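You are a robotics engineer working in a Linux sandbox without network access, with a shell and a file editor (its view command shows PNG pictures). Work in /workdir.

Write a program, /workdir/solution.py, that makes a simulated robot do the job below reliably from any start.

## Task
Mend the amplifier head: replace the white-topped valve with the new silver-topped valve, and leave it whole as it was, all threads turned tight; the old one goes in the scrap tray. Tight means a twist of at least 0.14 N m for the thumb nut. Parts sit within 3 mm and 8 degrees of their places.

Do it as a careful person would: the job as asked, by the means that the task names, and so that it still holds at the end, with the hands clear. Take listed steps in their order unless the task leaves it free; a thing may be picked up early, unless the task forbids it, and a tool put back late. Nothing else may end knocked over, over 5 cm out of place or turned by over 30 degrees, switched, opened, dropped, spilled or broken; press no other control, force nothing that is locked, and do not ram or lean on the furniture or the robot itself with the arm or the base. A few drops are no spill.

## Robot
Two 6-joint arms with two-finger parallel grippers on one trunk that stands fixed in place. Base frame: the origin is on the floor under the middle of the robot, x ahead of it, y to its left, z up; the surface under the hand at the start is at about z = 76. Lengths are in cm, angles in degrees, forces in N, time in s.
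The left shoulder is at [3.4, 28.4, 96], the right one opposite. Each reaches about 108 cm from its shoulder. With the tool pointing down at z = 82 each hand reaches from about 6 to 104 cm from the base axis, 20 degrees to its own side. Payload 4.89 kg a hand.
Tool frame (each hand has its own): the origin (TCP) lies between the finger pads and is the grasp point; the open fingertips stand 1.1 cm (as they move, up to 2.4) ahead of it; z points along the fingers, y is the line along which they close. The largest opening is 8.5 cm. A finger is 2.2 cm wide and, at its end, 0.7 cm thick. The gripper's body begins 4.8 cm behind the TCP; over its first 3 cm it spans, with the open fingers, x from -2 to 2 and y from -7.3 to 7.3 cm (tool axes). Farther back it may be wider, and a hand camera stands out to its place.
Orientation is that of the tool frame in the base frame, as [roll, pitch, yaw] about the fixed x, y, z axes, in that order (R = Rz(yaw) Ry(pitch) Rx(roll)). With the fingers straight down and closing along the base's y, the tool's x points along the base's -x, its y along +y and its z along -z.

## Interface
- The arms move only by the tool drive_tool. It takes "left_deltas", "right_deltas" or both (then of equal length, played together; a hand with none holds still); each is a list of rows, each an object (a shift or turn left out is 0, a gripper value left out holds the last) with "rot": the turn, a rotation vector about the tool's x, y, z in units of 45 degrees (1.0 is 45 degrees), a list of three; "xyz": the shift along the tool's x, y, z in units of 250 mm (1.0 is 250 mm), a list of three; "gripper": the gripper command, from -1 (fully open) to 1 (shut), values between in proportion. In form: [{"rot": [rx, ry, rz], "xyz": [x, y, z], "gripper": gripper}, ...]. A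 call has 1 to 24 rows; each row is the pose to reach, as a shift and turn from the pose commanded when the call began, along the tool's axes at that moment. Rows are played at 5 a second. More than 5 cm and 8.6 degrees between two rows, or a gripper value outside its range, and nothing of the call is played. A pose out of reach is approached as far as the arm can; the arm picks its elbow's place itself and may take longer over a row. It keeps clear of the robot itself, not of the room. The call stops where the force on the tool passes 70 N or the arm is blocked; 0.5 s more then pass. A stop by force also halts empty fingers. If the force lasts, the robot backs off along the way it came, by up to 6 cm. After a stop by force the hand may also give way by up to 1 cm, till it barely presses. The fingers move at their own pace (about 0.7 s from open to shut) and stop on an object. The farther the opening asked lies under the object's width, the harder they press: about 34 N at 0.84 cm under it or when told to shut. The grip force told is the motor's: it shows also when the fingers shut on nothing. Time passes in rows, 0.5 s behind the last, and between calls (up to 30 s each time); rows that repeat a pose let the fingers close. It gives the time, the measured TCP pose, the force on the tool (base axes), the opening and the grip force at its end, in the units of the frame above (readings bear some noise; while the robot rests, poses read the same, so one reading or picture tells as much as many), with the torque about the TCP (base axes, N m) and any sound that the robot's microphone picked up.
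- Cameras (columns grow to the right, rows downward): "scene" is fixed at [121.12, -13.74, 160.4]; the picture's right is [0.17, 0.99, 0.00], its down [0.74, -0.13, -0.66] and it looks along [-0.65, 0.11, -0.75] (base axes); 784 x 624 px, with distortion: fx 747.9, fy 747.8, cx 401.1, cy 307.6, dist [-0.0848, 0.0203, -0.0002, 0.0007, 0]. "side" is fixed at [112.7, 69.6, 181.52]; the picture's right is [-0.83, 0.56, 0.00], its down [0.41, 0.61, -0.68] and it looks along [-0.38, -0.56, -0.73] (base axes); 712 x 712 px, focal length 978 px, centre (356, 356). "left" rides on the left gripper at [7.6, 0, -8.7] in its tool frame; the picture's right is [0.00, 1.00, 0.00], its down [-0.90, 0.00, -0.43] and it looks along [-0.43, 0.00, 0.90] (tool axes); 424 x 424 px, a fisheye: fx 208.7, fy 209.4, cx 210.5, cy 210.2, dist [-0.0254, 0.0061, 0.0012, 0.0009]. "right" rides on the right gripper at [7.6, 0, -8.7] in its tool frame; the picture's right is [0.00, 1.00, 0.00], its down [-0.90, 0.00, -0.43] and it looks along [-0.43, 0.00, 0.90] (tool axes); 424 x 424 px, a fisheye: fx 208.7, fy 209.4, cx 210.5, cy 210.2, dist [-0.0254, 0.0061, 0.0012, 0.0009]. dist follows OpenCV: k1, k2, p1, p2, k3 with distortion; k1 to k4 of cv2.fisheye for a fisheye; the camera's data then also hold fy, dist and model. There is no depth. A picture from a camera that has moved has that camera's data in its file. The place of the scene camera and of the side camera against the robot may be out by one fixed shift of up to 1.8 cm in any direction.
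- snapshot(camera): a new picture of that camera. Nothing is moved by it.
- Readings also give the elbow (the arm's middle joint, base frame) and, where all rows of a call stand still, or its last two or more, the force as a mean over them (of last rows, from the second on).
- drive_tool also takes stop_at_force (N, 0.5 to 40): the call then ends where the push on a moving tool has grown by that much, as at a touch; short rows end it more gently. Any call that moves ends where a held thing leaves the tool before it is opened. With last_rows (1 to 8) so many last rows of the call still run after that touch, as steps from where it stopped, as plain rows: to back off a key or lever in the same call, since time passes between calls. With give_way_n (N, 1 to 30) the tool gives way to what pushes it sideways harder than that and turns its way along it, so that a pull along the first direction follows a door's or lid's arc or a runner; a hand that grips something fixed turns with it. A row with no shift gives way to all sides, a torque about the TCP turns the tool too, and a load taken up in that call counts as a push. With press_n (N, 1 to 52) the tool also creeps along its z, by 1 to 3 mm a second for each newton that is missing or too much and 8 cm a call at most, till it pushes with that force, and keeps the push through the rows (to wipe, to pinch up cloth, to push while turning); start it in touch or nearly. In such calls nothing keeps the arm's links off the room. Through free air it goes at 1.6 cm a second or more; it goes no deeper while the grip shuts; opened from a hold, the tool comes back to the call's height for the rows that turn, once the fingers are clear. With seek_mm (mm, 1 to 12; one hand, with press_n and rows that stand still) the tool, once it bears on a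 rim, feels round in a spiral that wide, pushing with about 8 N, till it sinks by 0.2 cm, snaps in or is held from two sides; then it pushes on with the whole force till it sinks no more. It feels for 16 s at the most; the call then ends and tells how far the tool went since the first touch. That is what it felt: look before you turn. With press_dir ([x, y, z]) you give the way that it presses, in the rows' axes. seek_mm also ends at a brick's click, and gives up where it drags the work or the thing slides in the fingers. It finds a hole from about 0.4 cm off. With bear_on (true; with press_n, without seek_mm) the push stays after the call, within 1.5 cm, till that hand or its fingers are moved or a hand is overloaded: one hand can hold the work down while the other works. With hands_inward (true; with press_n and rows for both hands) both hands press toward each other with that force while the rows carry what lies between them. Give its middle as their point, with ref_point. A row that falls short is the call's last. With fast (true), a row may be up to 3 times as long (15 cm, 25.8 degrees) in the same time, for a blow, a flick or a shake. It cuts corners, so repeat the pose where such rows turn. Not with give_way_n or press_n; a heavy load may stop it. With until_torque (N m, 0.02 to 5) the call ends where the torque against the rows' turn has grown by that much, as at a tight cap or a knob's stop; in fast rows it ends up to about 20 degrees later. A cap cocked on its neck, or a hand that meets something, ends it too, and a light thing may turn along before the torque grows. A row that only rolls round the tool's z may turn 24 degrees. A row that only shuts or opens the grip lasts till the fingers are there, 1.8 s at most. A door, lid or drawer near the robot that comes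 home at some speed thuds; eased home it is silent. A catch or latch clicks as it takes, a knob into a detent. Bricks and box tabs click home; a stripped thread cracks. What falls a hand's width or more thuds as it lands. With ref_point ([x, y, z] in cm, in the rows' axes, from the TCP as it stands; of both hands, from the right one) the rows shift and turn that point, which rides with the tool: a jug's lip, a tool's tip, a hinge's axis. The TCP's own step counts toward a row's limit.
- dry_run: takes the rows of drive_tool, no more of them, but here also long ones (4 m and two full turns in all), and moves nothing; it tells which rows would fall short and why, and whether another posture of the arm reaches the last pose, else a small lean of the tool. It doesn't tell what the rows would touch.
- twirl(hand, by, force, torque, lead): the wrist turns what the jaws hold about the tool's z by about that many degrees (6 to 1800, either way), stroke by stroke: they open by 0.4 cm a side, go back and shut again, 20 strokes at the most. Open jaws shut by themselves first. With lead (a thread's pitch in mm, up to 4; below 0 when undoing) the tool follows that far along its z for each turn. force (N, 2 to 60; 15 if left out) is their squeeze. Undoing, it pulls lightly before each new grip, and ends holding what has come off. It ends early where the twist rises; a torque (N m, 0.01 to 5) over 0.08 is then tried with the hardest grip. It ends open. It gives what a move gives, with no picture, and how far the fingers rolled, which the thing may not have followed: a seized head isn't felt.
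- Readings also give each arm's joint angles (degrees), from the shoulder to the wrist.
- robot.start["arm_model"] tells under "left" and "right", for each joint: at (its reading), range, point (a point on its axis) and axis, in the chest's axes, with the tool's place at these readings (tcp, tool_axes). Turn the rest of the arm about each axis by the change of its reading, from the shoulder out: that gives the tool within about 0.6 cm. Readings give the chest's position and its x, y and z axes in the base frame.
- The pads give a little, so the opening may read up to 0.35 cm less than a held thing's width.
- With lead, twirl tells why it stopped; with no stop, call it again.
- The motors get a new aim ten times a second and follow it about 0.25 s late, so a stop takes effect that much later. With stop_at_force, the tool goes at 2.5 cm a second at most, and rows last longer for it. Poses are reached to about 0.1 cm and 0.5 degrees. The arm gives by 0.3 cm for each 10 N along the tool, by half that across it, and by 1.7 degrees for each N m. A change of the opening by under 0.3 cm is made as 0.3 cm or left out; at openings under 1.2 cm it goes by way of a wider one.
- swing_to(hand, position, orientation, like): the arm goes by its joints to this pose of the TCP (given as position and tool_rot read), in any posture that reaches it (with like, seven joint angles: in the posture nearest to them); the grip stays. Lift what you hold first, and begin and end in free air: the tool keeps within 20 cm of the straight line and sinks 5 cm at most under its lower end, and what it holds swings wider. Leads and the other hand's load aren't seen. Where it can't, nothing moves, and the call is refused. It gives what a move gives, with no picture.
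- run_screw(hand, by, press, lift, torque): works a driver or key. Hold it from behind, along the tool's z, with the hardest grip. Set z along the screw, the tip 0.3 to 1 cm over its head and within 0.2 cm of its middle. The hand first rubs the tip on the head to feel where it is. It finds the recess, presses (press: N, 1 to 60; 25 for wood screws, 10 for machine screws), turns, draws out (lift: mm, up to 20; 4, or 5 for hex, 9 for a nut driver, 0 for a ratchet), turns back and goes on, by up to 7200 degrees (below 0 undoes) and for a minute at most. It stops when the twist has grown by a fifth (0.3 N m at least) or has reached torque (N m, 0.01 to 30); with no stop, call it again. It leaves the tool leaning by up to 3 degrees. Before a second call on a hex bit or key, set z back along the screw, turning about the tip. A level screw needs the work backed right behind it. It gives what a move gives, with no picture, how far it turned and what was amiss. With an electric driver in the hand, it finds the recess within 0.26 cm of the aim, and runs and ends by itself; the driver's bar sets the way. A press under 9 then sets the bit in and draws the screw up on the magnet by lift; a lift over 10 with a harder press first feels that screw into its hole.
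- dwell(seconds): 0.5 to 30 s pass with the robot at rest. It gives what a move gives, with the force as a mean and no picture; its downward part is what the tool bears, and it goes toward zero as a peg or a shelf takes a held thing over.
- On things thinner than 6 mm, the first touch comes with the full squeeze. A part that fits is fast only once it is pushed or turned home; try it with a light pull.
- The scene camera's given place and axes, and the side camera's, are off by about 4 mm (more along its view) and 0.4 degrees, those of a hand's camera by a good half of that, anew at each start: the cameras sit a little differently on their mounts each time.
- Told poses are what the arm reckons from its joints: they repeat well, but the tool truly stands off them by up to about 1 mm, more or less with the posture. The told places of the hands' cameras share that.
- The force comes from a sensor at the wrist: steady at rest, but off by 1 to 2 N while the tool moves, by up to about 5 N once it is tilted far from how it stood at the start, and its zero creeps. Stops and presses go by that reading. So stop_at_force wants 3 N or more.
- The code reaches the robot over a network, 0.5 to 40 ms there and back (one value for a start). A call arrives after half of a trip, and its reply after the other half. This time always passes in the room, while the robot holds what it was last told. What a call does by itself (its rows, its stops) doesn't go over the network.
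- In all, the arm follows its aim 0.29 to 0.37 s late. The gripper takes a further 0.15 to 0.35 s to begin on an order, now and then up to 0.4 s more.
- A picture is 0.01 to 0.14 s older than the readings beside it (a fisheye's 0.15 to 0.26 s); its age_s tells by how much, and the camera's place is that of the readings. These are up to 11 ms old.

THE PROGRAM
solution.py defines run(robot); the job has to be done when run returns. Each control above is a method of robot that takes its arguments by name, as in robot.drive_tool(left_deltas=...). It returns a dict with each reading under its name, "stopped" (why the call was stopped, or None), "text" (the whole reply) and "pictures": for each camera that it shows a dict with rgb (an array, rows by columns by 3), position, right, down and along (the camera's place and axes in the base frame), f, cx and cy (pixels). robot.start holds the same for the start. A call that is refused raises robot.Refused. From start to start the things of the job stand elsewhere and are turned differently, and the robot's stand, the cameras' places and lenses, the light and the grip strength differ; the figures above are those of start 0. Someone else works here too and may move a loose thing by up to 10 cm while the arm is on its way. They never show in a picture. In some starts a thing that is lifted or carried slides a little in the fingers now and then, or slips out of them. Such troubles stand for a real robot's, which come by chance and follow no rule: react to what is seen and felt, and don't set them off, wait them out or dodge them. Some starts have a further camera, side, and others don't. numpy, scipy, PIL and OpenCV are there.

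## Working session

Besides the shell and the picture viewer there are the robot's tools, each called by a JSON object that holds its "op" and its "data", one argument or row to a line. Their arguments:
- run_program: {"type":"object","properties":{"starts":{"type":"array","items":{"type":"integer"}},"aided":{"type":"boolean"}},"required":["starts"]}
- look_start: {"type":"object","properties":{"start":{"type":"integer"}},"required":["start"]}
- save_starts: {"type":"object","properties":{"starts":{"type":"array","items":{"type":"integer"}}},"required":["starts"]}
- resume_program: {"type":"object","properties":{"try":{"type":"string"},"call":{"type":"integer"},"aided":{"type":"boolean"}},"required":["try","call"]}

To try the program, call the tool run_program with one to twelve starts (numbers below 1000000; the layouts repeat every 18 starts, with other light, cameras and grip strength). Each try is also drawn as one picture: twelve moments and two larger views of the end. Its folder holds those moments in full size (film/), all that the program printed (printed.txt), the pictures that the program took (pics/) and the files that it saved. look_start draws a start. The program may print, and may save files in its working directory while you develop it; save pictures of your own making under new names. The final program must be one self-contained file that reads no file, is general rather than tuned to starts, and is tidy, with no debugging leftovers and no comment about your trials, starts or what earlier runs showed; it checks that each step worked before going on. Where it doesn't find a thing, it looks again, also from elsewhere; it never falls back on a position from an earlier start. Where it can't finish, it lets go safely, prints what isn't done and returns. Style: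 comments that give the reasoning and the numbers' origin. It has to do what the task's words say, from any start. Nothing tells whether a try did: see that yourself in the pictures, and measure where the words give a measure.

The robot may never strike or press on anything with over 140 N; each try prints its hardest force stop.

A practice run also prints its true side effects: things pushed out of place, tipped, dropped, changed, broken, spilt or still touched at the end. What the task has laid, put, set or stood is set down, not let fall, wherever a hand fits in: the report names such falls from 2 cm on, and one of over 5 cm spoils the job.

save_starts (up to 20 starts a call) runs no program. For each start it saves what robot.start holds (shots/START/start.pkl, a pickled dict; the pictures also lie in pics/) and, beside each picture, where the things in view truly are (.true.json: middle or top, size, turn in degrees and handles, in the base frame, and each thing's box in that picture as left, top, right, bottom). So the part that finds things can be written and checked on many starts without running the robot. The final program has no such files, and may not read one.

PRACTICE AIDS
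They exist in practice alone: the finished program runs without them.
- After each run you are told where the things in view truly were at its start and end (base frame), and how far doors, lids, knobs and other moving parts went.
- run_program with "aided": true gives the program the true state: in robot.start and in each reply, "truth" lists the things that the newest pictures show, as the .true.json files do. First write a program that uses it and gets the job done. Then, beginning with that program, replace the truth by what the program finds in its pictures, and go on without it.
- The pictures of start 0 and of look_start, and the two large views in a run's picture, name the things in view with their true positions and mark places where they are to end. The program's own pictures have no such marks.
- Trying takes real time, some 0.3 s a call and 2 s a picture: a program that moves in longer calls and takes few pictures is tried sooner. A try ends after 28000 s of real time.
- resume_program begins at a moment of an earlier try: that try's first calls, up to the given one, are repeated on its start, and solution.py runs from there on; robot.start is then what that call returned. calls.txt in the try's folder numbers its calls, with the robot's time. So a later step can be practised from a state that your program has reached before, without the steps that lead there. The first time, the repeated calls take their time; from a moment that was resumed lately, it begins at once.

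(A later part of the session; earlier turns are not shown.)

{"op": "run_program", "data": {
  "starts": [120,121,122,123,124,125,126,127,128,129,130,131],
  "aided": false
}}

```text
start 120: the program ran to its end; ended at 996 s after 418 calls; force stops 0; side effects: none; picture: runs/058_start120/film.png
truly, at the start (base frame, cm): valve cage middle [68.5, 10.0, 85.0], turned -90.0 degrees; silver-topped valve middle [68.5, 12.2, 84.2], turned -90.0 degrees; silver-topped valve middle [70.5, 42.0, 77.6], turned 136.0 degrees; thumb nut middle [68.5, 15.4, 89.5], turned -90.0 degrees; thumb nut middle [68.5, 4.6, 89.5], turned -90.0 degrees; white-topped valve middle [68.5, 7.8, 84.2], turned -90.0 degrees; scrap top [62.7, -17.8, 76.4], turned -62.0 degrees; scrap tray middle [62.7, -17.8, 77.4], turned -62.0 degrees; amp head middle [67.8, 10.0, 83.1], turned -90.0 degrees; cross screwdriver middle [85.0, -16.0, 77.5], turned -82.0 degrees
truly, at the end (base frame, cm): valve cage middle [68.5, 10.1, 85.0], turned -91.0 degrees; silver-topped valve middle [68.5, 12.2, 84.2], turned -90.0 degrees; silver-topped valve middle [68.5, 7.8, 84.2], turned -167.0 degrees; thumb nut middle [68.5, 15.4, 89.5], turned -138.0 degrees; thumb nut middle [68.5, 4.6, 89.5], turned -96.0 degrees; white-topped valve middle [63.4, -17.1, 78.0], turned -52.0 degrees; scrap top [62.7, -17.8, 76.4], turned -62.0 degrees; valve holder middle [69.0, 33.5, 77.0], turned -90.0 degrees
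Done: the new valve is home, the old one is in the tray, and both nuts are tight.

start 121: the program ran to its end; ended at 1056 s after 416 calls; force stops 0; side effects: none; picture: runs/058_start121/film.png
truly, at the start (base frame, cm): valve cage middle [68.5, 5.0, 85.0], turned -90.0 degrees; silver-topped valve middle [68.5, 7.2, 84.2], turned -90.0 degrees; silver-topped valve middle [64.1, 37.6, 77.6], turned 127.0 degrees; thumb nut middle [68.5, 10.4, 89.5], turned -90.0 degrees; thumb nut middle [68.5, -0.4, 89.5], turned -90.0 degrees; white-topped valve middle [68.5, 2.8, 84.2], turned -90.0 degrees; scrap top [64.7, -19.4, 76.4], turned -60.0 degrees; valve holder middle [68.5, 28.4, 77.0], turned -85.0 degrees
truly, at the end (base frame, cm): valve cage middle [68.6, 4.9, 85.0], turned -90.0 degrees; silver-topped valve middle [68.5, 7.2, 84.2], turned -90.0 degrees; silver-topped valve middle [68.5, 2.8, 84.2], turned 115.0 degrees; thumb nut middle [68.5, 10.4, 89.5], turned -142.0 degrees; thumb nut middle [68.5, -0.4, 89.5], turned -74.0 degrees; white-topped valve middle [64.6, -20.2, 78.0], turned -142.0 degrees; scrap top [64.7, -19.4, 76.4], turned -60.0 degrees; valve holder middle [68.5, 28.4, 77.0], turned -85.0 degrees
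Done: the new valve is home, the old one is in the tray, and both nuts are tight.

start 122: the program ran to its end; ended at 1107 s after 435 calls; force stops 0; side effects: none; picture: runs/058_start122/film.png
truly, at the start (base frame, cm): valve cage middle [83.5, 0.0, 85.0], turned -90.0 degrees; silver-topped valve middle [83.5, 2.2, 84.2], turned -90.0 degrees; silver-topped valve middle [85.0, 30.1, 77.6], turned 66.0 degrees; thumb nut middle [83.5, 5.4, 89.5], turned -90.0 degrees; thumb nut middle [83.5, -5.4, 89.5], turned -90.0 degrees; white-topped valve middle [83.5, -2.2, 84.2], turned -90.0 degrees; scrap top [79.6, -27.9, 76.4], turned -80.0 degrees; valve holder middle [88.6, 23.3, 77.0], turned -84.0 degrees
truly, at the end (base frame, cm): valve cage middle [83.5, -0.1, 85.0], turned -91.0 degrees; silver-topped valve middle [83.5, 2.2, 84.2], turned -90.0 degrees; silver-topped valve middle [83.5, -2.2, 84.2], turned -18.0 degrees; thumb nut middle [83.5, 5.4, 89.5], turned -4.0 degrees; thumb nut middle [83.5, -5.4, 89.5], turned -124.0 degrees; white-topped valve middle [79.2, -28.6, 77.9], turned -159.0 degrees; scrap top [79.6, -27.9, 76.4], turned -80.0 degrees
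Done: the new valve is home, the old one is in the tray, and both nuts are tight.

start 123: the program ran to its end; ended at 333 s after 147 calls; force stops 0; side effects: va nut0 on the floor; picture: runs/058_start123/film.png
truly, at the start (base frame, cm): valve cage middle [73.5, -5.0, 85.0], turned -90.0 degrees; silver-topped valve middle [73.5, -2.8, 84.2], turned -90.0 degrees; silver-topped valve middle [68.9, 18.4, 77.5], turned 158.0 degrees; thumb nut middle [73.5, 0.4, 89.5], turned -90.0 degrees; thumb nut middle [73.5, -10.4, 89.5], turned -90.0 degrees; white-topped valve middle [73.5, -7.2, 84.2], turned -90.0 degrees; scrap top [73.4, -30.2, 76.4], turned -91.0 degrees; valve holder middle [74.7, 21.6, 77.0], turned -83.0 degrees; scrap tray middle [73.4, -30.2, 77.4], turned -91.0 degrees; amp head middle [72.8, -5.0, 83.1], turned -90.0 degrees
truly, at the end (base frame, cm): valve cage middle [73.5, -5.0, 85.0], turned -90.0 degrees; silver-topped valve middle [73.5, -2.8, 84.2], turned -90.0 degrees; silver-topped valve middle [68.9, 18.4, 77.5], turned 158.0 degrees; thumb nut middle [57.0, 43.9, 1.0], turned -165.0 degrees; thumb nut middle [73.5, -10.4, 89.5], turned -90.0 degrees; white-topped valve middle [73.5, -7.2, 84.2], turned -90.0 degrees; scrap top [73.4, -30.2, 76.4], turned -91.0 degrees; scrap tray middle [73.4, -30.2, 77.4], turned -91.0 degrees
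Stopped because the left nut lies where the fingers do not fit. Not done: undo the left nut; undo the right nut; take the cage off; put the old valve in the scrap tray; push the new valve home; put the cage on; tighten the left nut; tighten the right nut.

start 124: the program ran to its end; ended at 1126 s after 443 calls; force stops 0; side effects: none; picture: runs/058_start124/film.png
truly, at the start (base frame, cm): valve cage middle [73.5, -5.0, 85.0], turned -90.0 degrees; silver-topped valve middle [73.5, -2.8, 84.2], turned -90.0 degrees; silver-topped valve middle [63.8, 13.2, 77.5], turned -135.0 degrees; thumb nut middle [73.5, 0.4, 89.5], turned -90.0 degrees; thumb nut middle [73.5, -10.4, 89.5], turned -90.0 degrees; white-topped valve middle [73.5, -7.2, 84.2], turned -90.0 degrees; scrap top [66.1, -31.6, 76.4], turned -120.0 degrees; scrap tray middle [66.1, -31.6, 77.4], turned -120.0 degrees; valve holder middle [74.0, 18.5, 77.0], turned -90.0 degrees; cross screwdriver middle [90.0, -31.0, 77.5], turned -82.0 degrees; flat screwdriver middle [95.5, -31.0, 77.5], turned -86.0 degrees; amp head middle [72.8, -5.0, 83.1], turned -90.0 degrees
truly, at the end (base frame, cm): valve cage middle [73.5, -5.0, 85.0], turned -90.0 degrees; silver-topped valve middle [73.5, -2.8, 84.2], turned -90.0 degrees; silver-topped valve middle [73.5, -7.2, 84.2], turned -103.0 degrees; thumb nut middle [73.5, 0.4, 89.5], turned -69.0 degrees; thumb nut middle [73.5, -10.4, 89.5], turned -125.0 degrees; white-topped valve middle [65.0, -31.6, 77.9], turned 156.0 degrees; scrap top [66.1, -31.6, 76.4], turned -120.0 degrees; scrap tray middle [66.1, -31.6, 77.4], turned -120.0 degrees
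Done: the new valve is home, the old one is in the tray, and both nuts are tight.

start 125: the program ran to its end; ended at 1047 s after 437 calls; force stops 0; side effects: none; picture: runs/058_start125/film.png
truly, at the start (base frame, cm): valve cage middle [63.5, -5.0, 85.0], turned -90.0 degrees; silver-topped valve middle [63.5, -2.8, 84.2], turned -90.0 degrees; silver-topped valve middle [63.2, 25.4, 77.6], turned -51.0 degrees; thumb nut middle [63.5, 0.4, 89.5], turned -90.0 degrees; thumb nut middle [63.5, -10.4, 89.5], turned -90.0 degrees; white-topped valve middle [63.5, -7.2, 84.2], turned -90.0 degrees; scrap top [66.3, -33.7, 76.4], turned -77.0 degrees; valve holder middle [64.0, 18.5, 77.0], turned -90.0 degrees; scrap tray middle [66.3, -33.7, 77.4], turned -77.0 degrees; amp head middle [62.8, -5.0, 83.1], turned -90.0 degrees
truly, at the end (base frame, cm): valve cage middle [63.5, -5.0, 85.0], turned -90.0 degrees; silver-topped valve middle [63.5, -2.8, 84.2], turned -90.0 degrees; silver-topped valve middle [63.5, -7.2, 84.2], turned 123.0 degrees; thumb nut middle [63.5, 0.4, 89.5], turned -68.0 degrees; thumb nut middle [63.5, -10.4, 89.5], turned -125.0 degrees; white-topped valve middle [65.8, -34.8, 77.9], turned -160.0 degrees; scrap top [66.3, -33.7, 76.4], turned -77.0 degrees; scrap tray middle [66.3, -33.7, 77.4], turned -77.0 degrees
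Done: the new valve is home, the old one is in the tray, and both nuts are tight.

start 126: the program ran to its end; ended at 1113 s after 468 calls; force stops 0; side effects: none; picture: runs/058_start126/film.png
truly, at the start (base frame, cm): valve cage middle [73.5, 0.0, 85.0], turned -90.0 degrees; silver-topped valve middle [73.5, 2.2, 84.2], turned -90.0 degrees; silver-topped valve middle [75.7, 27.7, 77.5], turned -65.0 degrees; thumb nut middle [73.5, 5.4, 89.5], turned -90.0 degrees; thumb nut middle [73.5, -5.4, 89.5], turned -90.0 degrees; white-topped valve middle [73.5, -2.2, 84.2], turned -90.0 degrees; scrap top [73.6, -27.0, 76.4], turned -98.0 degrees; valve holder middle [74.7, 22.4, 77.0], turned -80.0 degrees; amp head middle [72.8, 0.0, 83.1], turned -90.0 degrees; scrap tray middle [73.6, -27.0, 77.4], turned -98.0 degrees
truly, at the end (base frame, cm): valve cage middle [73.5, -0.1, 85.0], turned -90.0 degrees; silver-topped valve middle [73.5, 2.2, 84.2], turned -90.0 degrees; silver-topped valve middle [73.5, -2.2, 84.2], turned -66.0 degrees; thumb nut middle [73.5, 5.4, 89.5], turned -7.0 degrees; thumb nut middle [73.5, -5.4, 89.5], turned -107.0 degrees; white-topped valve middle [73.2, -27.6, 78.0], turned -167.0 degrees; scrap top [73.6, -27.0, 76.4], turned -98.0 degrees
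Done: the new valve is home, the old one is in the tray, and both nuts are tight.

start 127: the program ran to its end; ended at 1006 s after 415 calls; force stops 0; side effects: none; picture: runs/058_start127/film.png
truly, at the start (base frame, cm): valve cage middle [83.5, 5.0, 85.0], turned -90.0 degrees; silver-topped valve middle [83.5, 7.2, 84.2], turned -90.0 degrees; silver-topped valve middle [70.3, 24.6, 77.6], turned -163.0 degrees; thumb nut middle [83.5, 10.4, 89.5], turned -90.0 degrees; thumb nut middle [83.5, -0.4, 89.5], turned -90.0 degrees; white-topped valve middle [83.5, 2.8, 84.2], turned -90.0 degrees; scrap top [83.7, -19.8, 76.4], turned -55.0 degrees; scrap tray middle [83.7, -19.8, 77.4], turned -55.0 degrees
truly, at the end (base frame, cm): valve cage middle [83.5, 5.0, 85.0], turned -90.0 degrees; silver-topped valve middle [83.5, 7.2, 84.2], turned -90.0 degrees; silver-topped valve middle [83.5, 2.8, 84.2], turned -35.0 degrees; thumb nut middle [83.5, 10.4, 89.5], turned -141.0 degrees; thumb nut middle [83.5, -0.4, 89.5], turned 166.0 degrees; white-topped valve middle [84.2, -20.2, 78.0], turned 8.0 degrees; scrap top [83.7, -19.8, 76.4], turned -55.0 degrees
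Done: the new valve is home, the old one is in the tray, and both nuts are tight.

start 128: the program ran to its end; ended at 1077 s after 424 calls; force stops 0; side effects: none; picture: runs/058_start128/film.png
truly, at the start (base frame, cm): valve cage middle [78.5, -5.0, 85.0], turned -90.0 degrees; silver-topped valve middle [78.5, -2.8, 84.2], turned -90.0 degrees; silver-topped valve middle [73.7, 17.5, 77.5], turned -52.0 degrees; thumb nut middle [78.5, 0.4, 89.5], turned -90.0 degrees; thumb nut middle [78.5, -10.4, 89.5], turned -90.0 degrees; white-topped valve middle [78.5, -7.2, 84.2], turned -90.0 degrees; scrap top [79.1, -32.6, 76.4], turned -128.0 degrees; valve holder middle [67.4, 20.8, 77.0], turned -76.0 degrees; amp head middle [77.8, -5.0, 83.1], turned -90.0 degrees; scrap tray middle [79.1, -32.6, 77.4], turned -128.0 degrees
truly, at the end (base frame, cm): valve cage middle [78.5, -5.1, 85.0], turned -90.0 degrees; silver-topped valve middle [78.5, -2.8, 84.2], turned -90.0 degrees; silver-topped valve middle [78.5, -7.2, 84.2], turned 174.0 degrees; thumb nut middle [78.5, 0.4, 89.5], turned -64.0 degrees; thumb nut middle [78.5, -10.4, 89.5], turned -129.0 degrees; white-topped valve middle [78.7, -32.6, 78.0], turned 164.0 degrees; scrap top [79.1, -32.6, 76.4], turned -128.0 degrees
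Done: the new valve is home, the old one is in the tray, and both nuts are tight.

start 129: the program ran to its end; ended at 1054 s after 412 calls; force stops 0; side effects: none; picture: runs/058_start129/film.png
truly, at the start (base frame, cm): valve cage middle [68.5, -5.0, 85.0], turned -90.0 degrees; silver-topped valve middle [68.5, -2.8, 84.2], turned -90.0 degrees; silver-topped valve middle [69.5, 27.1, 77.6], turned 137.0 degrees; thumb nut middle [68.5, 0.4, 89.5], turned -90.0 degrees; thumb nut middle [68.5, -10.4, 89.5], turned -90.0 degrees; white-topped valve middle [68.5, -7.2, 84.2], turned -90.0 degrees; scrap top [71.0, -32.4, 76.4], turned -73.0 degrees; scrap tray middle [71.0, -32.4, 77.4], turned -73.0 degrees; valve holder middle [69.0, 18.5, 77.0], turned -90.0 degrees; amp head middle [67.8, -5.0, 83.1], turned -90.0 degrees; cross screwdriver middle [85.0, -31.0, 77.5], turned -82.0 degrees
truly, at the end (base frame, cm): valve cage middle [68.4, -5.0, 85.0], turned -90.0 degrees; silver-topped valve middle [68.5, -2.8, 84.2], turned -90.0 degrees; silver-topped valve middle [68.5, -7.2, 84.2], turned 177.0 degrees; thumb nut middle [68.5, 0.4, 89.5], turned -57.0 degrees; thumb nut middle [68.5, -10.4, 89.5], turned -126.0 degrees; white-topped valve middle [72.5, -32.7, 77.9], turned 41.0 degrees; scrap top [71.0, -32.4, 76.4], turned -73.0 degrees; scrap tray middle [71.0, -32.4, 77.4], turned -73.0 degrees
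truly, parts that move: polisher switch turns from -24 (shut) to 24 (open) degrees: -24 at the start, -24 to -24 on the way, -24 at the end
Done: the new valve is home, the old one is in the tray, and both nuts are tight.

start 130: the program ran to its end; ended at 1092 s after 435 calls; force stops 0; side effects: none; picture: runs/058_start130/film.png
truly, at the start (base frame, cm): valve cage middle [53.5, 0.0, 85.0], turned -90.0 degrees; silver-topped valve middle [53.5, 2.2, 84.2], turned -90.0 degrees; silver-topped valve middle [58.0, 30.4, 77.6], turned -127.0 degrees; thumb nut middle [53.5, 5.4, 89.5], turned -90.0 degrees; thumb nut middle [53.5, -5.4, 89.5], turned -90.0 degrees; white-topped valve middle [53.5, -2.2, 84.2], turned -90.0 degrees; scrap top [48.2, -28.1, 76.4], turned -63.0 degrees; valve holder middle [54.0, 23.5, 77.0], turned -90.0 degrees; amp head middle [52.8, 0.0, 83.1], turned -90.0 degrees; scrap tray middle [48.2, -28.1, 77.4], turned -63.0 degrees; cross screwdriver middle [70.0, -26.0, 77.5], turned -82.0 degrees
truly, at the end (base frame, cm): valve cage middle [53.5, 0.0, 85.0], turned -90.0 degrees; silver-topped valve middle [53.5, 2.2, 84.2], turned -90.0 degrees; silver-topped valve middle [53.5, -2.2, 84.2], turned 44.0 degrees; thumb nut middle [53.5, 5.4, 89.5], turned -56.0 degrees; thumb nut middle [53.5, -5.4, 89.5], turned -49.0 degrees; white-topped valve middle [48.7, -28.1, 78.0], turned -69.0 degrees; scrap top [48.2, -28.1, 76.4], turned -63.0 degrees; scrap tray middle [48.2, -28.1, 77.4], turned -63.0 degrees; valve holder middle [54.0, 23.5, 77.0], turned -90.0 degrees; guitar pick middle [68.1, 60.8, 76.1], turned 60.0 degrees; buffing cloth middle [75.3, 37.8, 76.3], its own corners [[64.6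, 47.5, 76.3], [65.4, 27.8, 76.3], [85.3, 28.5, 76.3], [84.5, 48.2, 76.3]], 100% lying open; cross screwdriver middle [70.0, -26.0, 77.5], turned -82.0 degrees
Done: the new valve is home, the old one is in the tray, and both nuts are tight.

start 131: the program ran to its end; ended at 1082 s after 425 calls; force stops 0; side effects: none; picture: runs/058_start131/film.png
truly, at the start (base frame, cm): valve cage middle [73.5, 0.0, 85.0], turned -90.0 degrees; silver-topped valve middle [73.5, 2.2, 84.2], turned -90.0 degrees; silver-topped valve middle [74.0, 32.5, 77.5], turned -36.0 degrees; thumb nut middle [73.5, 5.4, 89.5], turned -90.0 degrees; thumb nut middle [73.5, -5.4, 89.5], turned -90.0 degrees; white-topped valve middle [73.5, -2.2, 84.2], turned -90.0 degrees; scrap top [66.3, -24.6, 76.4], turned -115.0 degrees; scrap tray middle [66.3, -24.6, 77.4], turned -115.0 degrees; valve holder middle [74.0, 23.5, 77.0], turned -90.0 degrees; amp head middle [72.8, 0.0, 83.1], turned -90.0 degrees
truly, at the end (base frame, cm): valve cage middle [73.5, -0.1, 85.0], turned -90.0 degrees; silver-topped valve middle [73.5, 2.2, 84.2], turned -90.0 degrees; silver-topped valve middle [73.5, -2.2, 84.2], turned -37.0 degrees; thumb nut middle [73.5, 5.4, 89.5], turned -67.0 degrees; thumb nut middle [73.5, -5.4, 89.5], turned -123.0 degrees; white-topped valve middle [66.4, -25.1, 78.0], turned -38.0 degrees; scrap top [66.3, -24.6, 76.4], turned -115.0 degrees; scrap tray middle [66.3, -24.6, 77.4], turned -115.0 degrees
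Done: the new valve is home, the old one is in the tray, and both nuts are tight.
```

View /workdir/runs/058_start123/film.png

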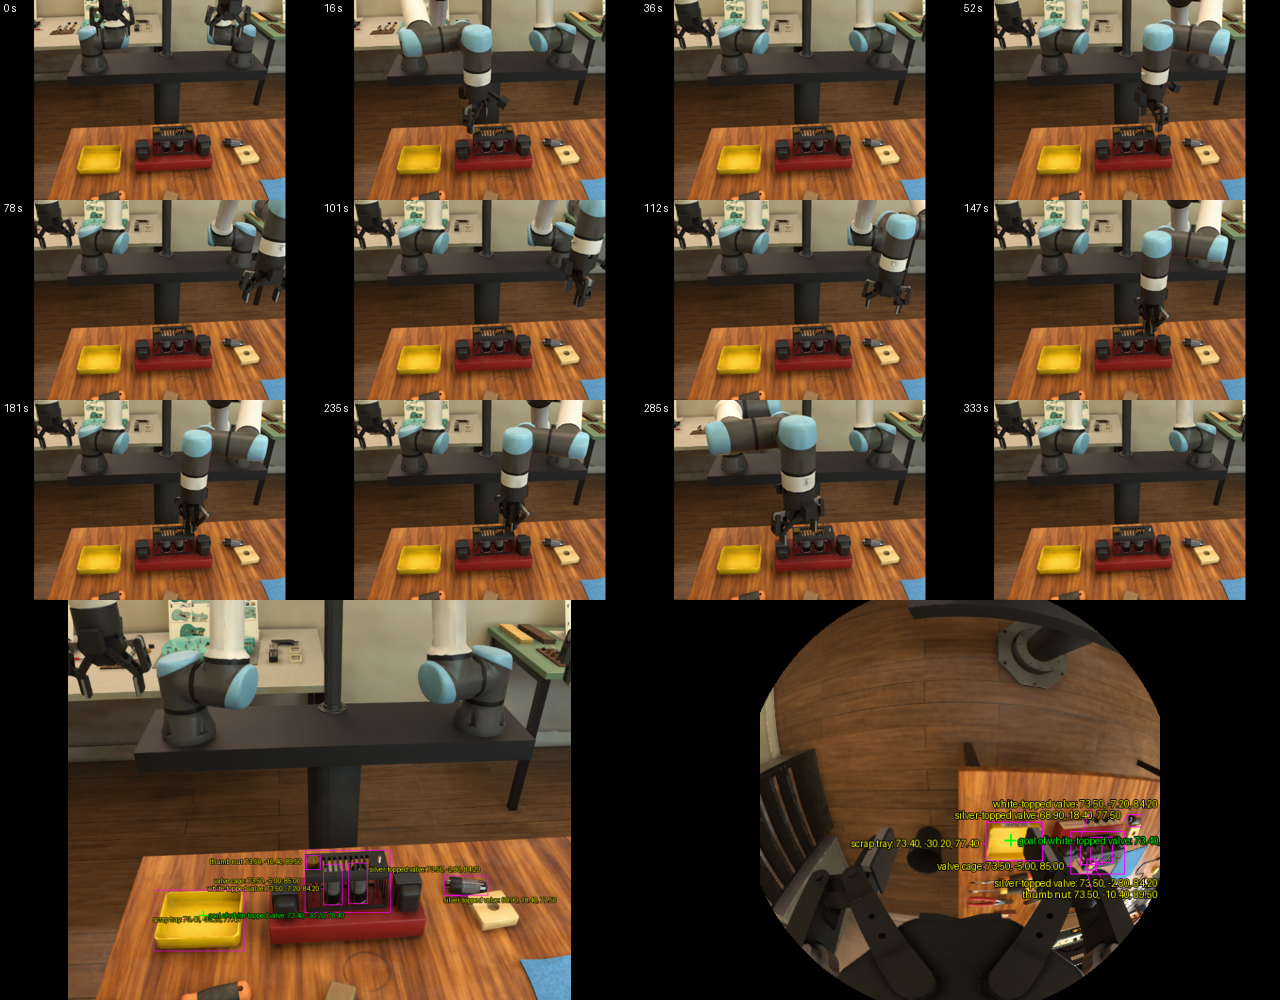

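```bash
cd /workdir/runs/058_start123 && ls . pics film && cat printed.txt && cut -c1-260 calls.txt | sed -n 1,150p
```

```text
.:
calls.txt
film
film.png
pics
printed.txt
solution.py

film:
00_0s.png
01_16s.png
02_36s.png
03_52s.png
04_78s.png
05_101s.png
06_112s.png
07_147s.png
08_181s.png
09_235s.png
10_285s.png
11_333s.png

pics:
000_left.json
000_left.png
000_right.json
000_right.png
000_scene.json
000_scene.png
000_side.json
000_side.png
005_right.json
005_right.png
008_right.json
008_right.png
012_right.json
012_right.png
016_right.json
016_right.png
019_right.json
019_right.png
023_right.json
023_right.png
027_right.json
027_right.png
034_left.json
034_left.png
038_left.json
038_left.png
042_left.json
042_left.png
045_left.json
045_left.png
049_left.json
049_left.png
055_left.json
055_left.png
059_left.json
059_left.png
064_right.json
064_right.png
068_right.json
068_right.png
073_left.json
073_left.png
077_left.json
077_left.png
081_left.json
081_left.png
144_left.json
144_left.png
150_right.json
150_right.png
154_right.json
154_right.png
159_right.json
159_right.png
162_right.json
162_right.png
167_right.json
167_right.png
171_right.json
171_right.png
176_right.json
176_right.png
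Stopped because the left nut lies where the fingers do not fit. Not done: undo the left nut; undo the right nut; take the cage off; put the old valve in the scrap tray; push the new valve home; put the cage on; tighten the left nut; tighten the right nut.
1 2.9 s drive_tool
2 5.3 s drive_tool
3 6.3 s drive_tool
4 6.3 s snapshot
5 7.8 s drive_tool
6 8.8 s drive_tool
7 8.8 s snapshot
8 9.9 s drive_tool
9 11.0 s drive_tool
10 11.0 s snapshot
11 15.4 s drive_tool
12 16.5 s drive_tool
13 16.5 s snapshot
14 19.9 s drive_tool
15 20.9 s drive_tool
16 21.0 s snapshot
17 24.4 s drive_tool
18 25.4 s drive_tool
19 25.4 s snapshot
20 28.9 s drive_tool
21 29.9 s drive_tool
22 29.9 s snapshot
23 30.9 s drive_tool
24 36.1 s drive_tool
25 40.3 s drive_tool
26 41.4 s drive_tool
27 41.4 s snapshot
28 46.8 s drive_tool
29 47.9 s drive_tool
30 47.9 s snapshot
31 51.3 s drive_tool
32 52.3 s drive_tool
33 52.4 s snapshot
34 55.8 s drive_tool
35 56.8 s drive_tool
36 56.8 s snapshot
37 60.3 s drive_tool
38 61.3 s drive_tool
39 61.3 s snapshot
40 62.3 s drive_tool
41 67.7 s drive_tool
42 71.3 s drive_tool
43 72.4 s drive_tool
44 72.4 s snapshot
45 77.8 s drive_tool
46 78.8 s drive_tool
47 78.9 s snapshot
48 82.1 s drive_tool
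49 87.3 s drive_tool
50 88.3 s drive_tool
51 88.4 s snapshot
52 93.8 s drive_tool
53 94.8 s drive_tool
54 94.8 s snapshot
55 97.8 s drive_tool
56 101.2 s drive_tool
57 102.3 s drive_tool
58 102.3 s snapshot
59 106.7 s drive_tool
60 107.7 s drive_tool
61 107.7 s snapshot
62 111.3 s drive_tool
63 112.4 s drive_tool
64 112.4 s snapshot
65 114.8 s drive_tool
66 115.9 s drive_tool
67 119.7 s drive_tool
68 121.1 s drive_tool
69 121.9 s drive_tool
70 123.6 s drive_tool
71 124.4 s drive_tool
72 125.2 s drive_tool
73 136.5 s twirl
74 137.5 s drive_tool
75 138.3 s drive_tool
76 141.8 s drive_tool
77 143.2 s drive_tool
78 147.1 s drive_tool
79 148.5 s drive_tool
80 149.3 s drive_tool
81 152.7 s drive_tool
82 154.6 s drive_tool
83 158.4 s drive_tool
84 159.8 s drive_tool
85 160.7 s drive_tool
86 164.1 s drive_tool
87 165.5 s drive_tool
88 169.8 s drive_tool
89 171.2 s drive_tool
90 172.0 s drive_tool
91 175.4 s drive_tool
92 177.1 s drive_tool
93 181.3 s drive_tool
94 182.7 s drive_tool
95 183.6 s drive_tool
96 187.0 s drive_tool
97 188.4 s drive_tool
98 192.7 s drive_tool
99 193.9 s drive_tool
100 194.7 s drive_tool
101 198.2 s drive_tool
102 199.6 s drive_tool
103 203.8 s drive_tool
104 235.0 s twirl
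105 236.0 s drive_tool
106 236.2 s dry_run
107 237.7 s drive_tool
108 238.5 s drive_tool
109 240.1 s drive_tool
110 241.5 s drive_tool
111 243.1 s drive_tool
112 244.6 s drive_tool
113 245.6 s drive_tool
114 251.0 s drive_tool
115 254.7 s drive_tool
116 255.7 s drive_tool
117 255.7 s snapshot
118 262.1 s drive_tool
119 263.1 s drive_tool
120 268.0 s drive_tool
121 269.0 s drive_tool
122 269.0 s snapshot
123 274.6 s drive_tool
124 278.5 s drive_tool
125 279.5 s drive_tool
126 279.5 s snapshot
127 285.3 s drive_tool
128 290.2 s drive_tool
129 291.2 s drive_tool
130 291.2 s snapshot
131 294.1 s drive_tool
132 295.2 s drive_tool
133 295.2 s snapshot
134 300.8 s drive_tool
135 304.7 s drive_tool
136 305.7 s drive_tool
137 305.7 s snapshot
138 311.4 s drive_tool
139 315.2 s drive_tool
140 316.3 s drive_tool
141 316.3 s snapshot
142 321.9 s drive_tool
143 325.8 s drive_tool
144 326.8 s drive_tool
145 326.8 s snapshot
146 331.9 s drive_tool
147 332.9 s drive_tool
```

```bash
cd /workdir && sed -n 420,900p solution.py
```

```text
    face = shape.face or shape.parts
    width, length = sorted(np.ptp(np.vstack(face), axis=0)[:2])
    patch = Patch(around + UP * face[0][:, 2].mean(), half, 0.3)
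    share = cv2.GaussianBlur(evidence(view, patch, colour, hidden).clip(0, 1), (0, 0), width / 3 / patch.cell)
    # Taking off a wider blur keeps spots of the thing's size and drops large areas such as the floor.
    spots = share - cv2.GaussianBlur(share, (0, 0), length / 2 / patch.cell)
    peaks = np.argwhere((spots == ndimage.maximum_filter(spots, int(length / patch.cell))) & (spots > 0.05))
    peaks = sorted(peaks, key=lambda peak: -spots[tuple(peak)])[:most]
    guesses = [Thing(shape, at_height(patch.point(*peak), around[2])) for peak in peaks]
    fits = [fit([view], guess, colour, hidden, length / 2.5) for guess in guesses]
    return sorted(fits, key=lambda thing: -thing.score)


def find_deck(view):
    """The middle of the largest red area at the height of the amp's deck, or None."""
    patch = Patch([65.0, 0.0, DECK_TOP], 45, 0.5)        # all that the hands can reach
    red = evidence(view, patch, is_red) > 0
    labels, count = ndimage.label(ndimage.binary_closing(red, iterations=3))
    if not count:
        return None
    largest = labels == 1 + np.bincount(labels.ravel())[1:].argmax()
    if largest.sum() * patch.cell ** 2 < 40:             # a seventh of the deck; more than any red tool
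        return None
    return patch.point(*cv2.minAreaRect(np.argwhere(largest).astype(np.float32))[0])


def fit_disc(view, guess, radius, reach):
    """The middle of a level disc near guess, and the colour step that shows all round its edge."""
    a = np.linspace(0, 2 * np.pi, 48, endpoint=False)
    spokes = np.c_[np.cos(a), np.sin(a), np.zeros(a.size)]
    centre = np.asarray(guess, float)
    for half, cell in ((reach, 0.08), (0.1, 0.015)):
        centres = Patch(centre, half, cell).points.reshape(-1, 1, 3)
        inner, outer = (view.colours(centres + spokes * (radius + d)) for d in (-0.07, 0.07))
        # The root keeps a few strong edges from outweighing a weak but whole circle.
        steps = np.sqrt(np.linalg.norm(inner - outer, axis=-1) / (inner + outer + 10).sum(axis=-1))
        best = steps.mean(axis=1).argmax()
        centre = centres[best, 0]
    return centre, float(np.percentile(steps[best], 30) ** 2)


def find_nut_pair(view, around):
    """The tops of the two nuts on the cage, known by their distance apart; None if not seen."""
    nuts = [nut for nut in search(view, NUT, is_brass, (), at_height(around, CAGE_TOP), 10, 14.0) if nut.score > 0.7]
    pairs = [(a, b) for a, b in itertools.combinations(nuts, 2) if abs(gap(a.place, b.place) - 2 * STUD_OFFSET) < 0.7]
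    if not pairs:
        return None
    best = max(pairs, key=lambda pair: pair[0].score + pair[1].score)
    return sorted((at_height(nut.place, NUT_TOP) for nut in best), key=lambda top: top[1])


def solve_mount(views, nuts):
    """The camera's mount error and the nuts' places that make the views of the nuts agree.

    A turn of the wrist takes the camera's error round with it while the nuts stay, and that tells
    the two apart. None if the nuts are seen too seldom or the views do not come to agree.
    """
    sightings = []
    for view in views:
        for i, nut in enumerate(nuts):
            if view.sees(nut + lathe((NUT_RADIUS + 0.5, 0.0))).all():
                centre, step = fit_disc(view, nut, NUT_RADIUS, 0.9)
                if step > 0.03:
                    sightings.append((view, i, np.array(view.angles(centre))))

    def misses(x):
        tops = x[6:].reshape(2, 3)
        return np.array([(view.mounted(x[:6]).angles(tops[i]) - seen) * np.linalg.norm(tops[i] - view.position)
                         for view, i, seen in sightings])

    def residuals(x):
        tops = x[6:].reshape(2, 3)
        # Each by its likely size: a sighting 0.02 cm (far-off ones count for less); the mount and
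        # the told heights as the task gives them.
        scaled = misses(x).ravel() / 0.02
        return np.r_[scaled / (1 + (scaled / 3) ** 2) ** 0.25, x[:6] / [0.25, 0.25, 0.45, 0.25, 0.25, 0.25],
                     (tops[:, 2].mean() - NUT_TOP) / 0.1, (tops[0, 2] - tops[1, 2]) / 0.03,
                     (gap(*tops) - 2 * STUD_OFFSET) / 0.02]

    if len(sightings) < 5 or len({i for _, i, _ in sightings}) < 2:
        return None
    x = optimize.least_squares(residuals, np.r_[np.zeros(6), np.ravel(nuts)]).x
    return (x[:6], x[6:].reshape(2, 3)) if np.median(np.linalg.norm(misses(x), axis=1)) < 0.08 else None


def top_end_first(views, valve):
    """A lying valve with its yaw toward its top, or with no score if it is some other dark rod.

    The glass is 1.5 to 2.5 times as light as the black base; a tool's handle is even within a quarter.
    """
    def lightness(yaw, start, end):
        along, across = np.meshgrid(np.linspace(start, end, 6), np.linspace(-0.8, 0.8, 9))
        skin = along[..., None] * heading(yaw) + across[..., None] * heading(yaw + 90)
        return np.median([view.colours(valve.place + UP * (BASE_RADIUS + 1.0) + skin).min(axis=-1) for view in views])

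    step, yaw = max((lightness(yaw, 0.0, 1.9) / (lightness(yaw, -2.1, -1.4) + 1), yaw)
                    for yaw in (valve.yaw, valve.yaw + 180))
    return replace(valve, yaw=yaw, score=valve.score if step > 1.3 else 0.0)


WHITE = 80.0              # a white dome reaches 160 or more, a silvered one under 40


def whiteness(view, valve):
    """The brightness that most of a valve's dome reaches; a silvered one is dark but for its glints."""
    spot = [3.0, 0.0, BASE_RADIUS + 1.1] if valve.shape is LYING_VALVE else [0.0, 0.0, VALVE_LENGTH - 0.5]
    dome = view.colours(Patch(valve.point(spot), 0.5, 0.1).points)
    return float(np.percentile(dome.min(axis=-1), 30))


def filled_area(view, tray):
    """How much of a tray's floor (cm2) is covered by something that is not yellow."""
    patch = Patch(at_height(tray.place, TRAY_FLOOR + BASE_RADIUS), 9.0, 0.2)
    inside = patch.cover([tray.point(block(TRAY_LENGTH - 2.0, TRAY_WIDTH - 2.0, 0.0, 0.0))])
    return float((inside * (evidence(view, patch, is_yellow) < 0)).sum() * patch.cell ** 2)

# ---------------------------------------------------------------------------------------- hands

WIDE_OPEN = 8.5
TRAVEL_HEIGHT = STUD_TOP + 5.0        # the fingertips, 2.4 cm under the TCP, clear the highest thing
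PAD = 0.7                             # a thing is gripped this far up from the fingertips


def fingertip(opening):
    """How far the fingertips stand ahead of the TCP; they swing forward as they close."""
    return float(np.interp(opening, [2.2, 3.2, 6.0, WIDE_OPEN], [2.35, 2.29, 1.84, 1.05]))


@cache
def gripper_balls(opening):
    """The gripper as balls in the tool frame: rows of x, y, z and radius."""
    balls = [(7.6, 0, -8.7, 2.5), (4, 0, -9.5, 2.5)]                             # camera and bracket
    balls += [(0, 0, z, 4.5) for z in (-10, -14, -18)]                           # body and flange
    for side in (-1, 1):
        inner = opening / 2
        balls += [(x, side * (inner + 0.35), fingertip(opening) - 0.35 - back, 0.35)
                  for x in (-0.75, 0, 0.75) for back in (0, 0.7, 1.4)]           # fingertips
        balls += [(0, side * (inner + 0.7), fingertip(opening) - 3.3, 1.1),      # fingers and their links
                  (0, side * (inner + 1.3), fingertip(opening) - 5.0, 1.6),
                  (0, side * 5.3, -6.8, 2.0), (0, side * 2.0, -6.8, 2.0)]
    return np.array(balls, float)


def clearance(centres, radii, things):
    """The least distance from a set of balls to any of the things; leading axes are kept."""
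    least = np.full(centres.shape[:-2], np.inf)
    for thing in things:
        least = np.minimum(least, (thing.distance(centres) - radii).min(axis=-1))
    return least


class Hand:
    """One arm with its gripper and camera."""

    # From robot.start['arm_model']: upper arm plus forearm less a little, as a straight elbow
    # follows badly; the wrist's three links; the last joint's range less a little.
    STRETCH, WRIST_ASIDE, WRIST_LINK, WRIST_TO_TCP, ROLL_RANGE = 80.7, 13.4, 10.0, 24.2, 165.0
    CROSSING = 20.0       # how far past the robot's middle it may work: 25 cm short of the resting hand

    def __init__(self, robot, name):
        self.robot, self.name = robot, name
        self.side = 1 if name == 'left' else -1
        self.base = np.add(robot.start['chest position'], robot.start['arm_model'][name]['point'][0])
        self.rest = Pose(np.array([48.0, 45.0 * self.side, TABLE + 34]))        # out of the other's way
        self.mount = np.zeros(6)      # its camera's error
        self.studs = None             # the right and the left nut's top, as this arm reckons them
        self.held_width = None
        self.heard = ''               # all sounds so far
        self.read(robot.start)
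        self.resume()

    @property
    def stud(self):
        """Where the stud on this hand's side comes out of the cage."""
        return at_height(self.studs[int(self.side > 0)], CAGE_TOP)

    # ---- what the arm can do

    def wrist(self, pose):
        """For a pose: the bearing of the arm, the wrist's two joints, and the last joint's angle."""
        axes = pose.axes
        second = pose.place - self.WRIST_TO_TCP * axes[:, 2]
        aside = np.arcsin(min(1.0, self.WRIST_ASIDE / gap(second, self.base)))
        arm = bearing(second - self.base) + self.side * np.degrees(aside)
        link = np.cross(axes[:, 2], heading(arm + 90))
        link /= np.linalg.norm(link)
        roll = pose.yaw - arm
        roll += wrap(bearing(-link @ axes) - roll)
        return arm, second - self.WRIST_LINK * link, second, roll

    def overreach(self, pose):
        arm, first, _, _ = self.wrist(pose)
        return np.hypot((first - self.base) @ heading(arm), first[2] - self.base[2]) - self.STRETCH

    def reaches(self, pose, spare=0.0):
        _, first, second, roll = self.wrist(pose)
        return (self.overreach(pose) < -spare and abs(roll) < self.ROLL_RANGE - 5 * spare
                and max(-self.side * pose.place[1], -self.side * second[1]) < self.CROSSING - spare
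                and first[2] > TABLE + 10)           # the joint's housing stays off the bench

    def unwound(self, pose):
        """The same pose, with the yaw that lies within the wrist's range."""
        arm = self.wrist(pose)[0]
        return replace(pose, yaw=arm + wrap(pose.yaw - arm))

    def drawn_in(self, pose):
        """The pose, brought nearer to the shoulder if it is out of reach."""
        while self.overreach(pose) > 0:
            pose = pose.shifted(0.5 * heading(bearing(self.base - pose.place)))
        return pose

    def balls(self, pose, opening):
        """Centres and radii of balls that fill gripper and wrist at a pose."""
        balls = gripper_balls(opening)
        _, first, second, _ = self.wrist(pose)
        return np.vstack([first, second, pose.place + balls[:, :3] @ pose.axes.T]), np.r_[7.0, 7.0, balls[:, 3]]

    # ---- readings

    def read(self, reply):
        self.reply = reply
        self.place = np.array(reply[f'{self.name}_position'], float)
        self.axes = Rotation.from_euler('xyz', reply[f'{self.name}_tool_rot'], degrees=True).as_matrix()
        self.width = reply[f'{self.name}_width']
        self.heard += f' {reply.get("heard") or ""}'
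        return reply

    def resume(self):
        """Go on from where the tool is. Rows count from the last aim, which a stop leaves about here."""
        self.aim = self.place, self.axes
        joints = self.reply[f'{self.name}_joint angles']
        wound = self.side * (joints[-1] - joints[0])         # the two arms mirror each other
        yaw = wound + wrap(bearing(self.axes[:, 1]) - 90 - wound)
        lean = np.degrees(np.arctan2(-self.axes[:, 2] @ heading(yaw), -self.axes[2, 2]))
        self.pose = Pose(self.place, yaw, lean)

    def look(self):
        self.play([self.pose] * 2)                   # the picture is up to 0.26 s old: be at rest
        picture = self.robot.snapshot(camera=self.name)['pictures'][self.name]
        return View(picture).mounted(self.mount)

    # ---- moves

    def rows(self, poses, opening=None):
        place, axes = self.aim
        grip = {} if opening is None else {'gripper': 1 - 2 * opening / WIDE_OPEN}
        rows, rot = [], np.zeros(3)
        for pose in poses:
            # Past half a turn the shortest rotation vector flips over: take the one that carries on.
            short = Rotation.from_matrix(axes.T @ pose.axes).as_rotvec(degrees=True)
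            long = short * (1 - 360 / max(np.linalg.norm(short), 1e-9))
            rot = long if np.linalg.norm(long - rot) < np.linalg.norm(short - rot) else short
            rows.append({'xyz': ((pose.place - place) @ axes / 25).tolist(), 'rot': (rot / 45).tolist(), **grip})
        return {f'{self.name}_deltas': rows}

    def can_carry(self, start, way):
        """Whether the arm can get to a pose and follow a way from there. The robot also knows its own body."""
        def some(poses, count):                      # 24 rows in all
            return [poses[k] for k in np.linspace(0, len(poses) - 1, count).round().astype(int)]

        rows = self.rows(some(self.way_to(start), 9) + some(way, 15))
        try:
            return 'fall short' not in self.robot.dry_run(**rows)['text']
        except self.robot.Refused:                   # more than two full turns in all
            return False

    def play(self, poses, opening=None, **options):
        """One call of drive_tool. Returns why it was stopped, or None."""
        reply = self.read(self.robot.drive_tool(**self.rows(poses, opening), **options))
        fell_short = 'out of reach' in reply['text']
        if reply['stopped'] or fell_short or 'press_n' in options or np.linalg.norm(self.place - poses[-1].place) > 0.4:
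            self.resume()
        else:
            self.pose, self.aim = poses[-1], (poses[-1].place, poses[-1].axes)
        if self.held_width and (self.width < self.held_width - 0.7 or 'left the tool' in (reply['stopped'] or '')):
            raise Lost('it has slipped out of the fingers')
        if fell_short:
            raise Trouble(f'the {self.name} hand does not reach far enough')
        return reply['stopped']

    def line(self, start, goal, step, roll_step=7.0):
        """Evenly spaced poses; a row may go 5 cm and 8.6 degrees."""
        swing = np.hypot((goal.yaw - start.yaw) / roll_step, (goal.lean - start.lean) / 7.0)
        count = int(np.ceil(max(np.linalg.norm(goal.place - start.place) / step, swing, 1)))
        return [start.toward(goal, k / count) for k in range(1, count + 1)]

    def follow(self, poses, opening=None, **options):
        for k in range(0, len(poses), 24):
            stopped = self.play(poses[k:k + 24], opening, **options)
            if stopped:
                return stopped
        return None

    def glide(self, poses, opening=None):
        """A move through free air."""
        stopped = self.follow(poses, opening)
        if stopped:
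            raise Trouble(f'the {self.name} hand was stopped: {stopped}')

    def move(self, goal, opening=None, step=2.0):
        self.glide(self.line(self.pose, goal, step), opening)

    def raised(self, pose, height):
        return self.drawn_in(pose.at(max(pose.place[2], height)))

    def way_to(self, goal, height=TRAVEL_HEIGHT):
        """The poses across at a safe height and down to a goal."""
        straight = self.line(self.raised(self.pose, height), self.raised(goal, height), 3.5)
        across = [self.drawn_in(pose) for pose in straight]
        return across + self.line(across[-1], goal, 3.0)

    def travel(self, goal, opening=WIDE_OPEN, height=TRAVEL_HEIGHT):
        """Take the empty hand to a goal. It rises before the fingers move."""
        if height > self.pose.place[2] + 0.3:
            self.move(self.raised(self.pose, height), step=4.0)
        self.glide(self.way_to(goal, height), opening)

    def feel(self, goal, force=4.0, step=0.2):
        """A slow straight move that ends at a touch. Returns whether there was one."""
        return self.follow(self.line(self.pose, goal, step), stop_at_force=force) is not None

    def true_up(self):
        """Let the next rows count from the measured pose, to make up for the millimetre that the joints lag."""
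        self.aim = self.place, self.axes

    def press(self, force, poses=None, **options):
        """Push straight down with a force, standing still or through poses."""
        return self.play(poses or [self.pose] * 4, press_n=force, press_dir=(-UP @ self.aim[1]).tolist(), **options)

    def open(self, opening):
        self.held_width = None
        self.play([self.pose] * 2, opening)

    def grasp(self, width):
        """Shut the fingers on a thing that is about so wide."""
        self.play([self.pose] * 2, 0.0)
        if abs(self.width - width) > 0.5:
            raise Lost(f'the fingers closed to {self.width} cm, not on the thing')
        self.held_width = self.width

    def release(self, opening):
        """Let go and draw back along the fingers, slowly at first so as not to upset the thing."""
        self.open(opening)
        self.move(self.pose.back(2), step=0.5)
        self.move(self.drawn_in(self.pose.back(3)))

    def let_go(self):
        """End a grip that has failed. What is still between the fingers is first lowered till it rests."""
        if self.held_width:
            opening, self.held_width = min(self.held_width + 1.6, WIDE_OPEN), None
            self.play([self.pose] * 4)               # time for the fingers to shut on nothing
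            if self.width > 0.5:
                self.held_width = self.width
                with contextlib.suppress(Lost):
                    self.feel(self.pose.at(TABLE + 1.0), step=0.5)
            self.release(opening)

    def twirl(self, by, **options):
        """Turn a nut along its thread. Returns why that ended (or '') and how far the fingers rolled."""
        self.held_width = None
        lead = THREAD_PITCH_MM if by > 0 else -THREAD_PITCH_MM
        reply = self.read(self.robot.twirl(hand=self.name, by=by, lead=lead, **options))
        self.resume()
        return reply['stopped'] or '', abs(reply.get('fingers rolled', 0.0))


@dataclass(frozen=True, eq=False)
class Hold:
    """A way for a hand to grip a named thing where it lies."""
    hand: Hand
    name: str
    thing: Thing
    pose: Pose
    width: float

    @property
    def opening(self):
        return min(self.width + 1.6, WIDE_OPEN)

    def carried(self, points, pose):
        """Where points of the thing come to when the hand takes it to a pose."""
        return pose.place + (points - self.pose.place) @ self.pose.axes @ pose.axes.T

    def load(self, pose):
        return self.carried(self.thing.points, pose)

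    def at(self, pose):
        """The same hold, taken to a pose with the same lean."""
        thing = Thing(self.thing.shape, self.carried(self.thing.place, pose), self.thing.yaw + pose.yaw - self.pose.yaw)
        return replace(self, thing=thing, pose=pose)

    def onto(self, spot, turned=0.0, tipped=0.0):
        """The pose that rests the thing on a spot, turned about the vertical and tipped about the pads' line."""
        pose = Pose(spot, self.pose.yaw + turned, self.pose.lean + tipped)
        return self.hand.unwound(pose.shifted(spot - foot_of(self.load(pose))))


# ---------------------------------------------------------------------------- what is on the bench

@dataclass(frozen=True)
class Sign:
    """How a shape is known in a picture."""
    colour: object
    least: float          # the score to reach: two thirds of a true fit's


# For each loose thing, the ways of resting that can be told apart.
SILVERED = {LYING_VALVE: Sign(is_grey, 0.45), STANDING_VALVE: Sign(is_grey, 0.55)}
BRASS = {NUT: Sign(is_brass, 0.6), NUT_ON_RIM: Sign(is_brass, 0.6)}
SIGNS = {'new valve': SILVERED, 'kept valve': SILVERED, 'right nut': BRASS, 'left nut': BRASS,
         'old valve': {LYING_VALVE: Sign(is_grey_or_white, 0.45), STANDING_VALVE: Sign(is_white, 0.55)},
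         'cage': {CAGE: Sign(is_grey, 0.5), CAGE_ON_SIDE: Sign(is_grey, 0.28),
                  CAGE_ON_END: Sign(is_grey, 0.35), CAGE_ON_BACK: Sign(is_grey, 0.35)},
         'tray': {TRAY: Sign(is_yellow, 0.5)},
         'holder': {HOLDER: Sign(is_pale, 0.5)}}
LOOKS_LIKE = {NUT_UPSIDE_DOWN: NUT}
BOXES = 'tray', 'holder'                  # low, and coloured like nothing else
SHELVES = 'chassis', 'right transformer', 'left transformer', 'cage'      # a thing may come to lie on these


class Scene:
    """The things on the bench, and the looking that finds them."""

    def __init__(self, robot):
        self.hands = self.right, self.left = Hand(robot, 'right'), Hand(robot, 'left')
        self.things = {}          # by name, all whose place is known
        self.last_seen = {}       # how the others last were, which tells where to look first
        self.bench = Patch([65.0, 0.0, TABLE], 60, 0.5)
        self.bare = None          # the bench's cells that are free of clutter
        self.beyond_edge = []     # the floor, which is as dull as the grey things

    @property
    def amp(self):
        return self.things['chassis']

    def others(self, name, above=TABLE):
        """All but the named thing that stand higher than a level."""
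        return [thing for other, thing in self.things.items() if other != name and thing.top > above + 0.15]

    def screens(self, name, floor):
        """The things that may hide the named one or be taken for it."""
        things = [thing for thing in self.others(name, floor + 0.5) if thing.shape not in (TRAY, HOLDER)]
        return things + self.beyond_edge

    def floor_under(self, place):
        shelves = [self.things[name] for name in SHELVES if name in self.things]
        return max([TABLE] + [shelf.top for shelf in shelves if shelf.distance(at_height(place, shelf.top)) < 0.3])

    def room(self, name):
        """For each cell of the bench, how far it is from everything but the named thing."""
        taken = self.bench.cover([part for thing in self.others(name) for part in thing.parts()]) > 0
        return ndimage.distance_transform_edt(self.bare & ~taken) * self.bench.cell

    def nearer_hand(self, place):
        return min(self.hands, key=lambda hand: gap(hand.base, place))

    def use(self, hand):
        """Get the other hand out of this one's way."""
        for other in self.hands:
            if other is not hand and gap(other.pose.place, other.rest.place) > 1:
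                other.travel(other.rest)
        return hand

    def look_at(self, place, yaw=0.0, height=TABLE + 26, hand=None):
        """A view from over a place. It also keeps the places of tray and holder up to date."""
        hand = self.use(hand or self.nearer_hand(place))
        pose = Pose(at_height(place + 1.5 * heading(yaw), height))
        arm = hand.wrist(pose)[0]
        hand.travel(hand.drawn_in(replace(pose, yaw=arm + np.clip(wrap(yaw - arm), -150, 150))))
        view = hand.look()
        for name in BOXES if self.things else ():
            box, known = next(iter(self.spot(name, view, TABLE, most=2)), None), self.things.get(name)
            if box and view.sees(box.points).all():
                # A view from the side places it less well; that counts only if it shows a move.
                if not known or box.score > known.score - 0.05 or gap(box.place, known.place) > 2:
                    self.things[name] = box
        return view

    def spot(self, name, view, floor, most=6, strictness=1.0):
        """What in a view may be the named thing, resting at a height; for each shape the likeliest first."""
        hidden = self.screens(name, floor)
```

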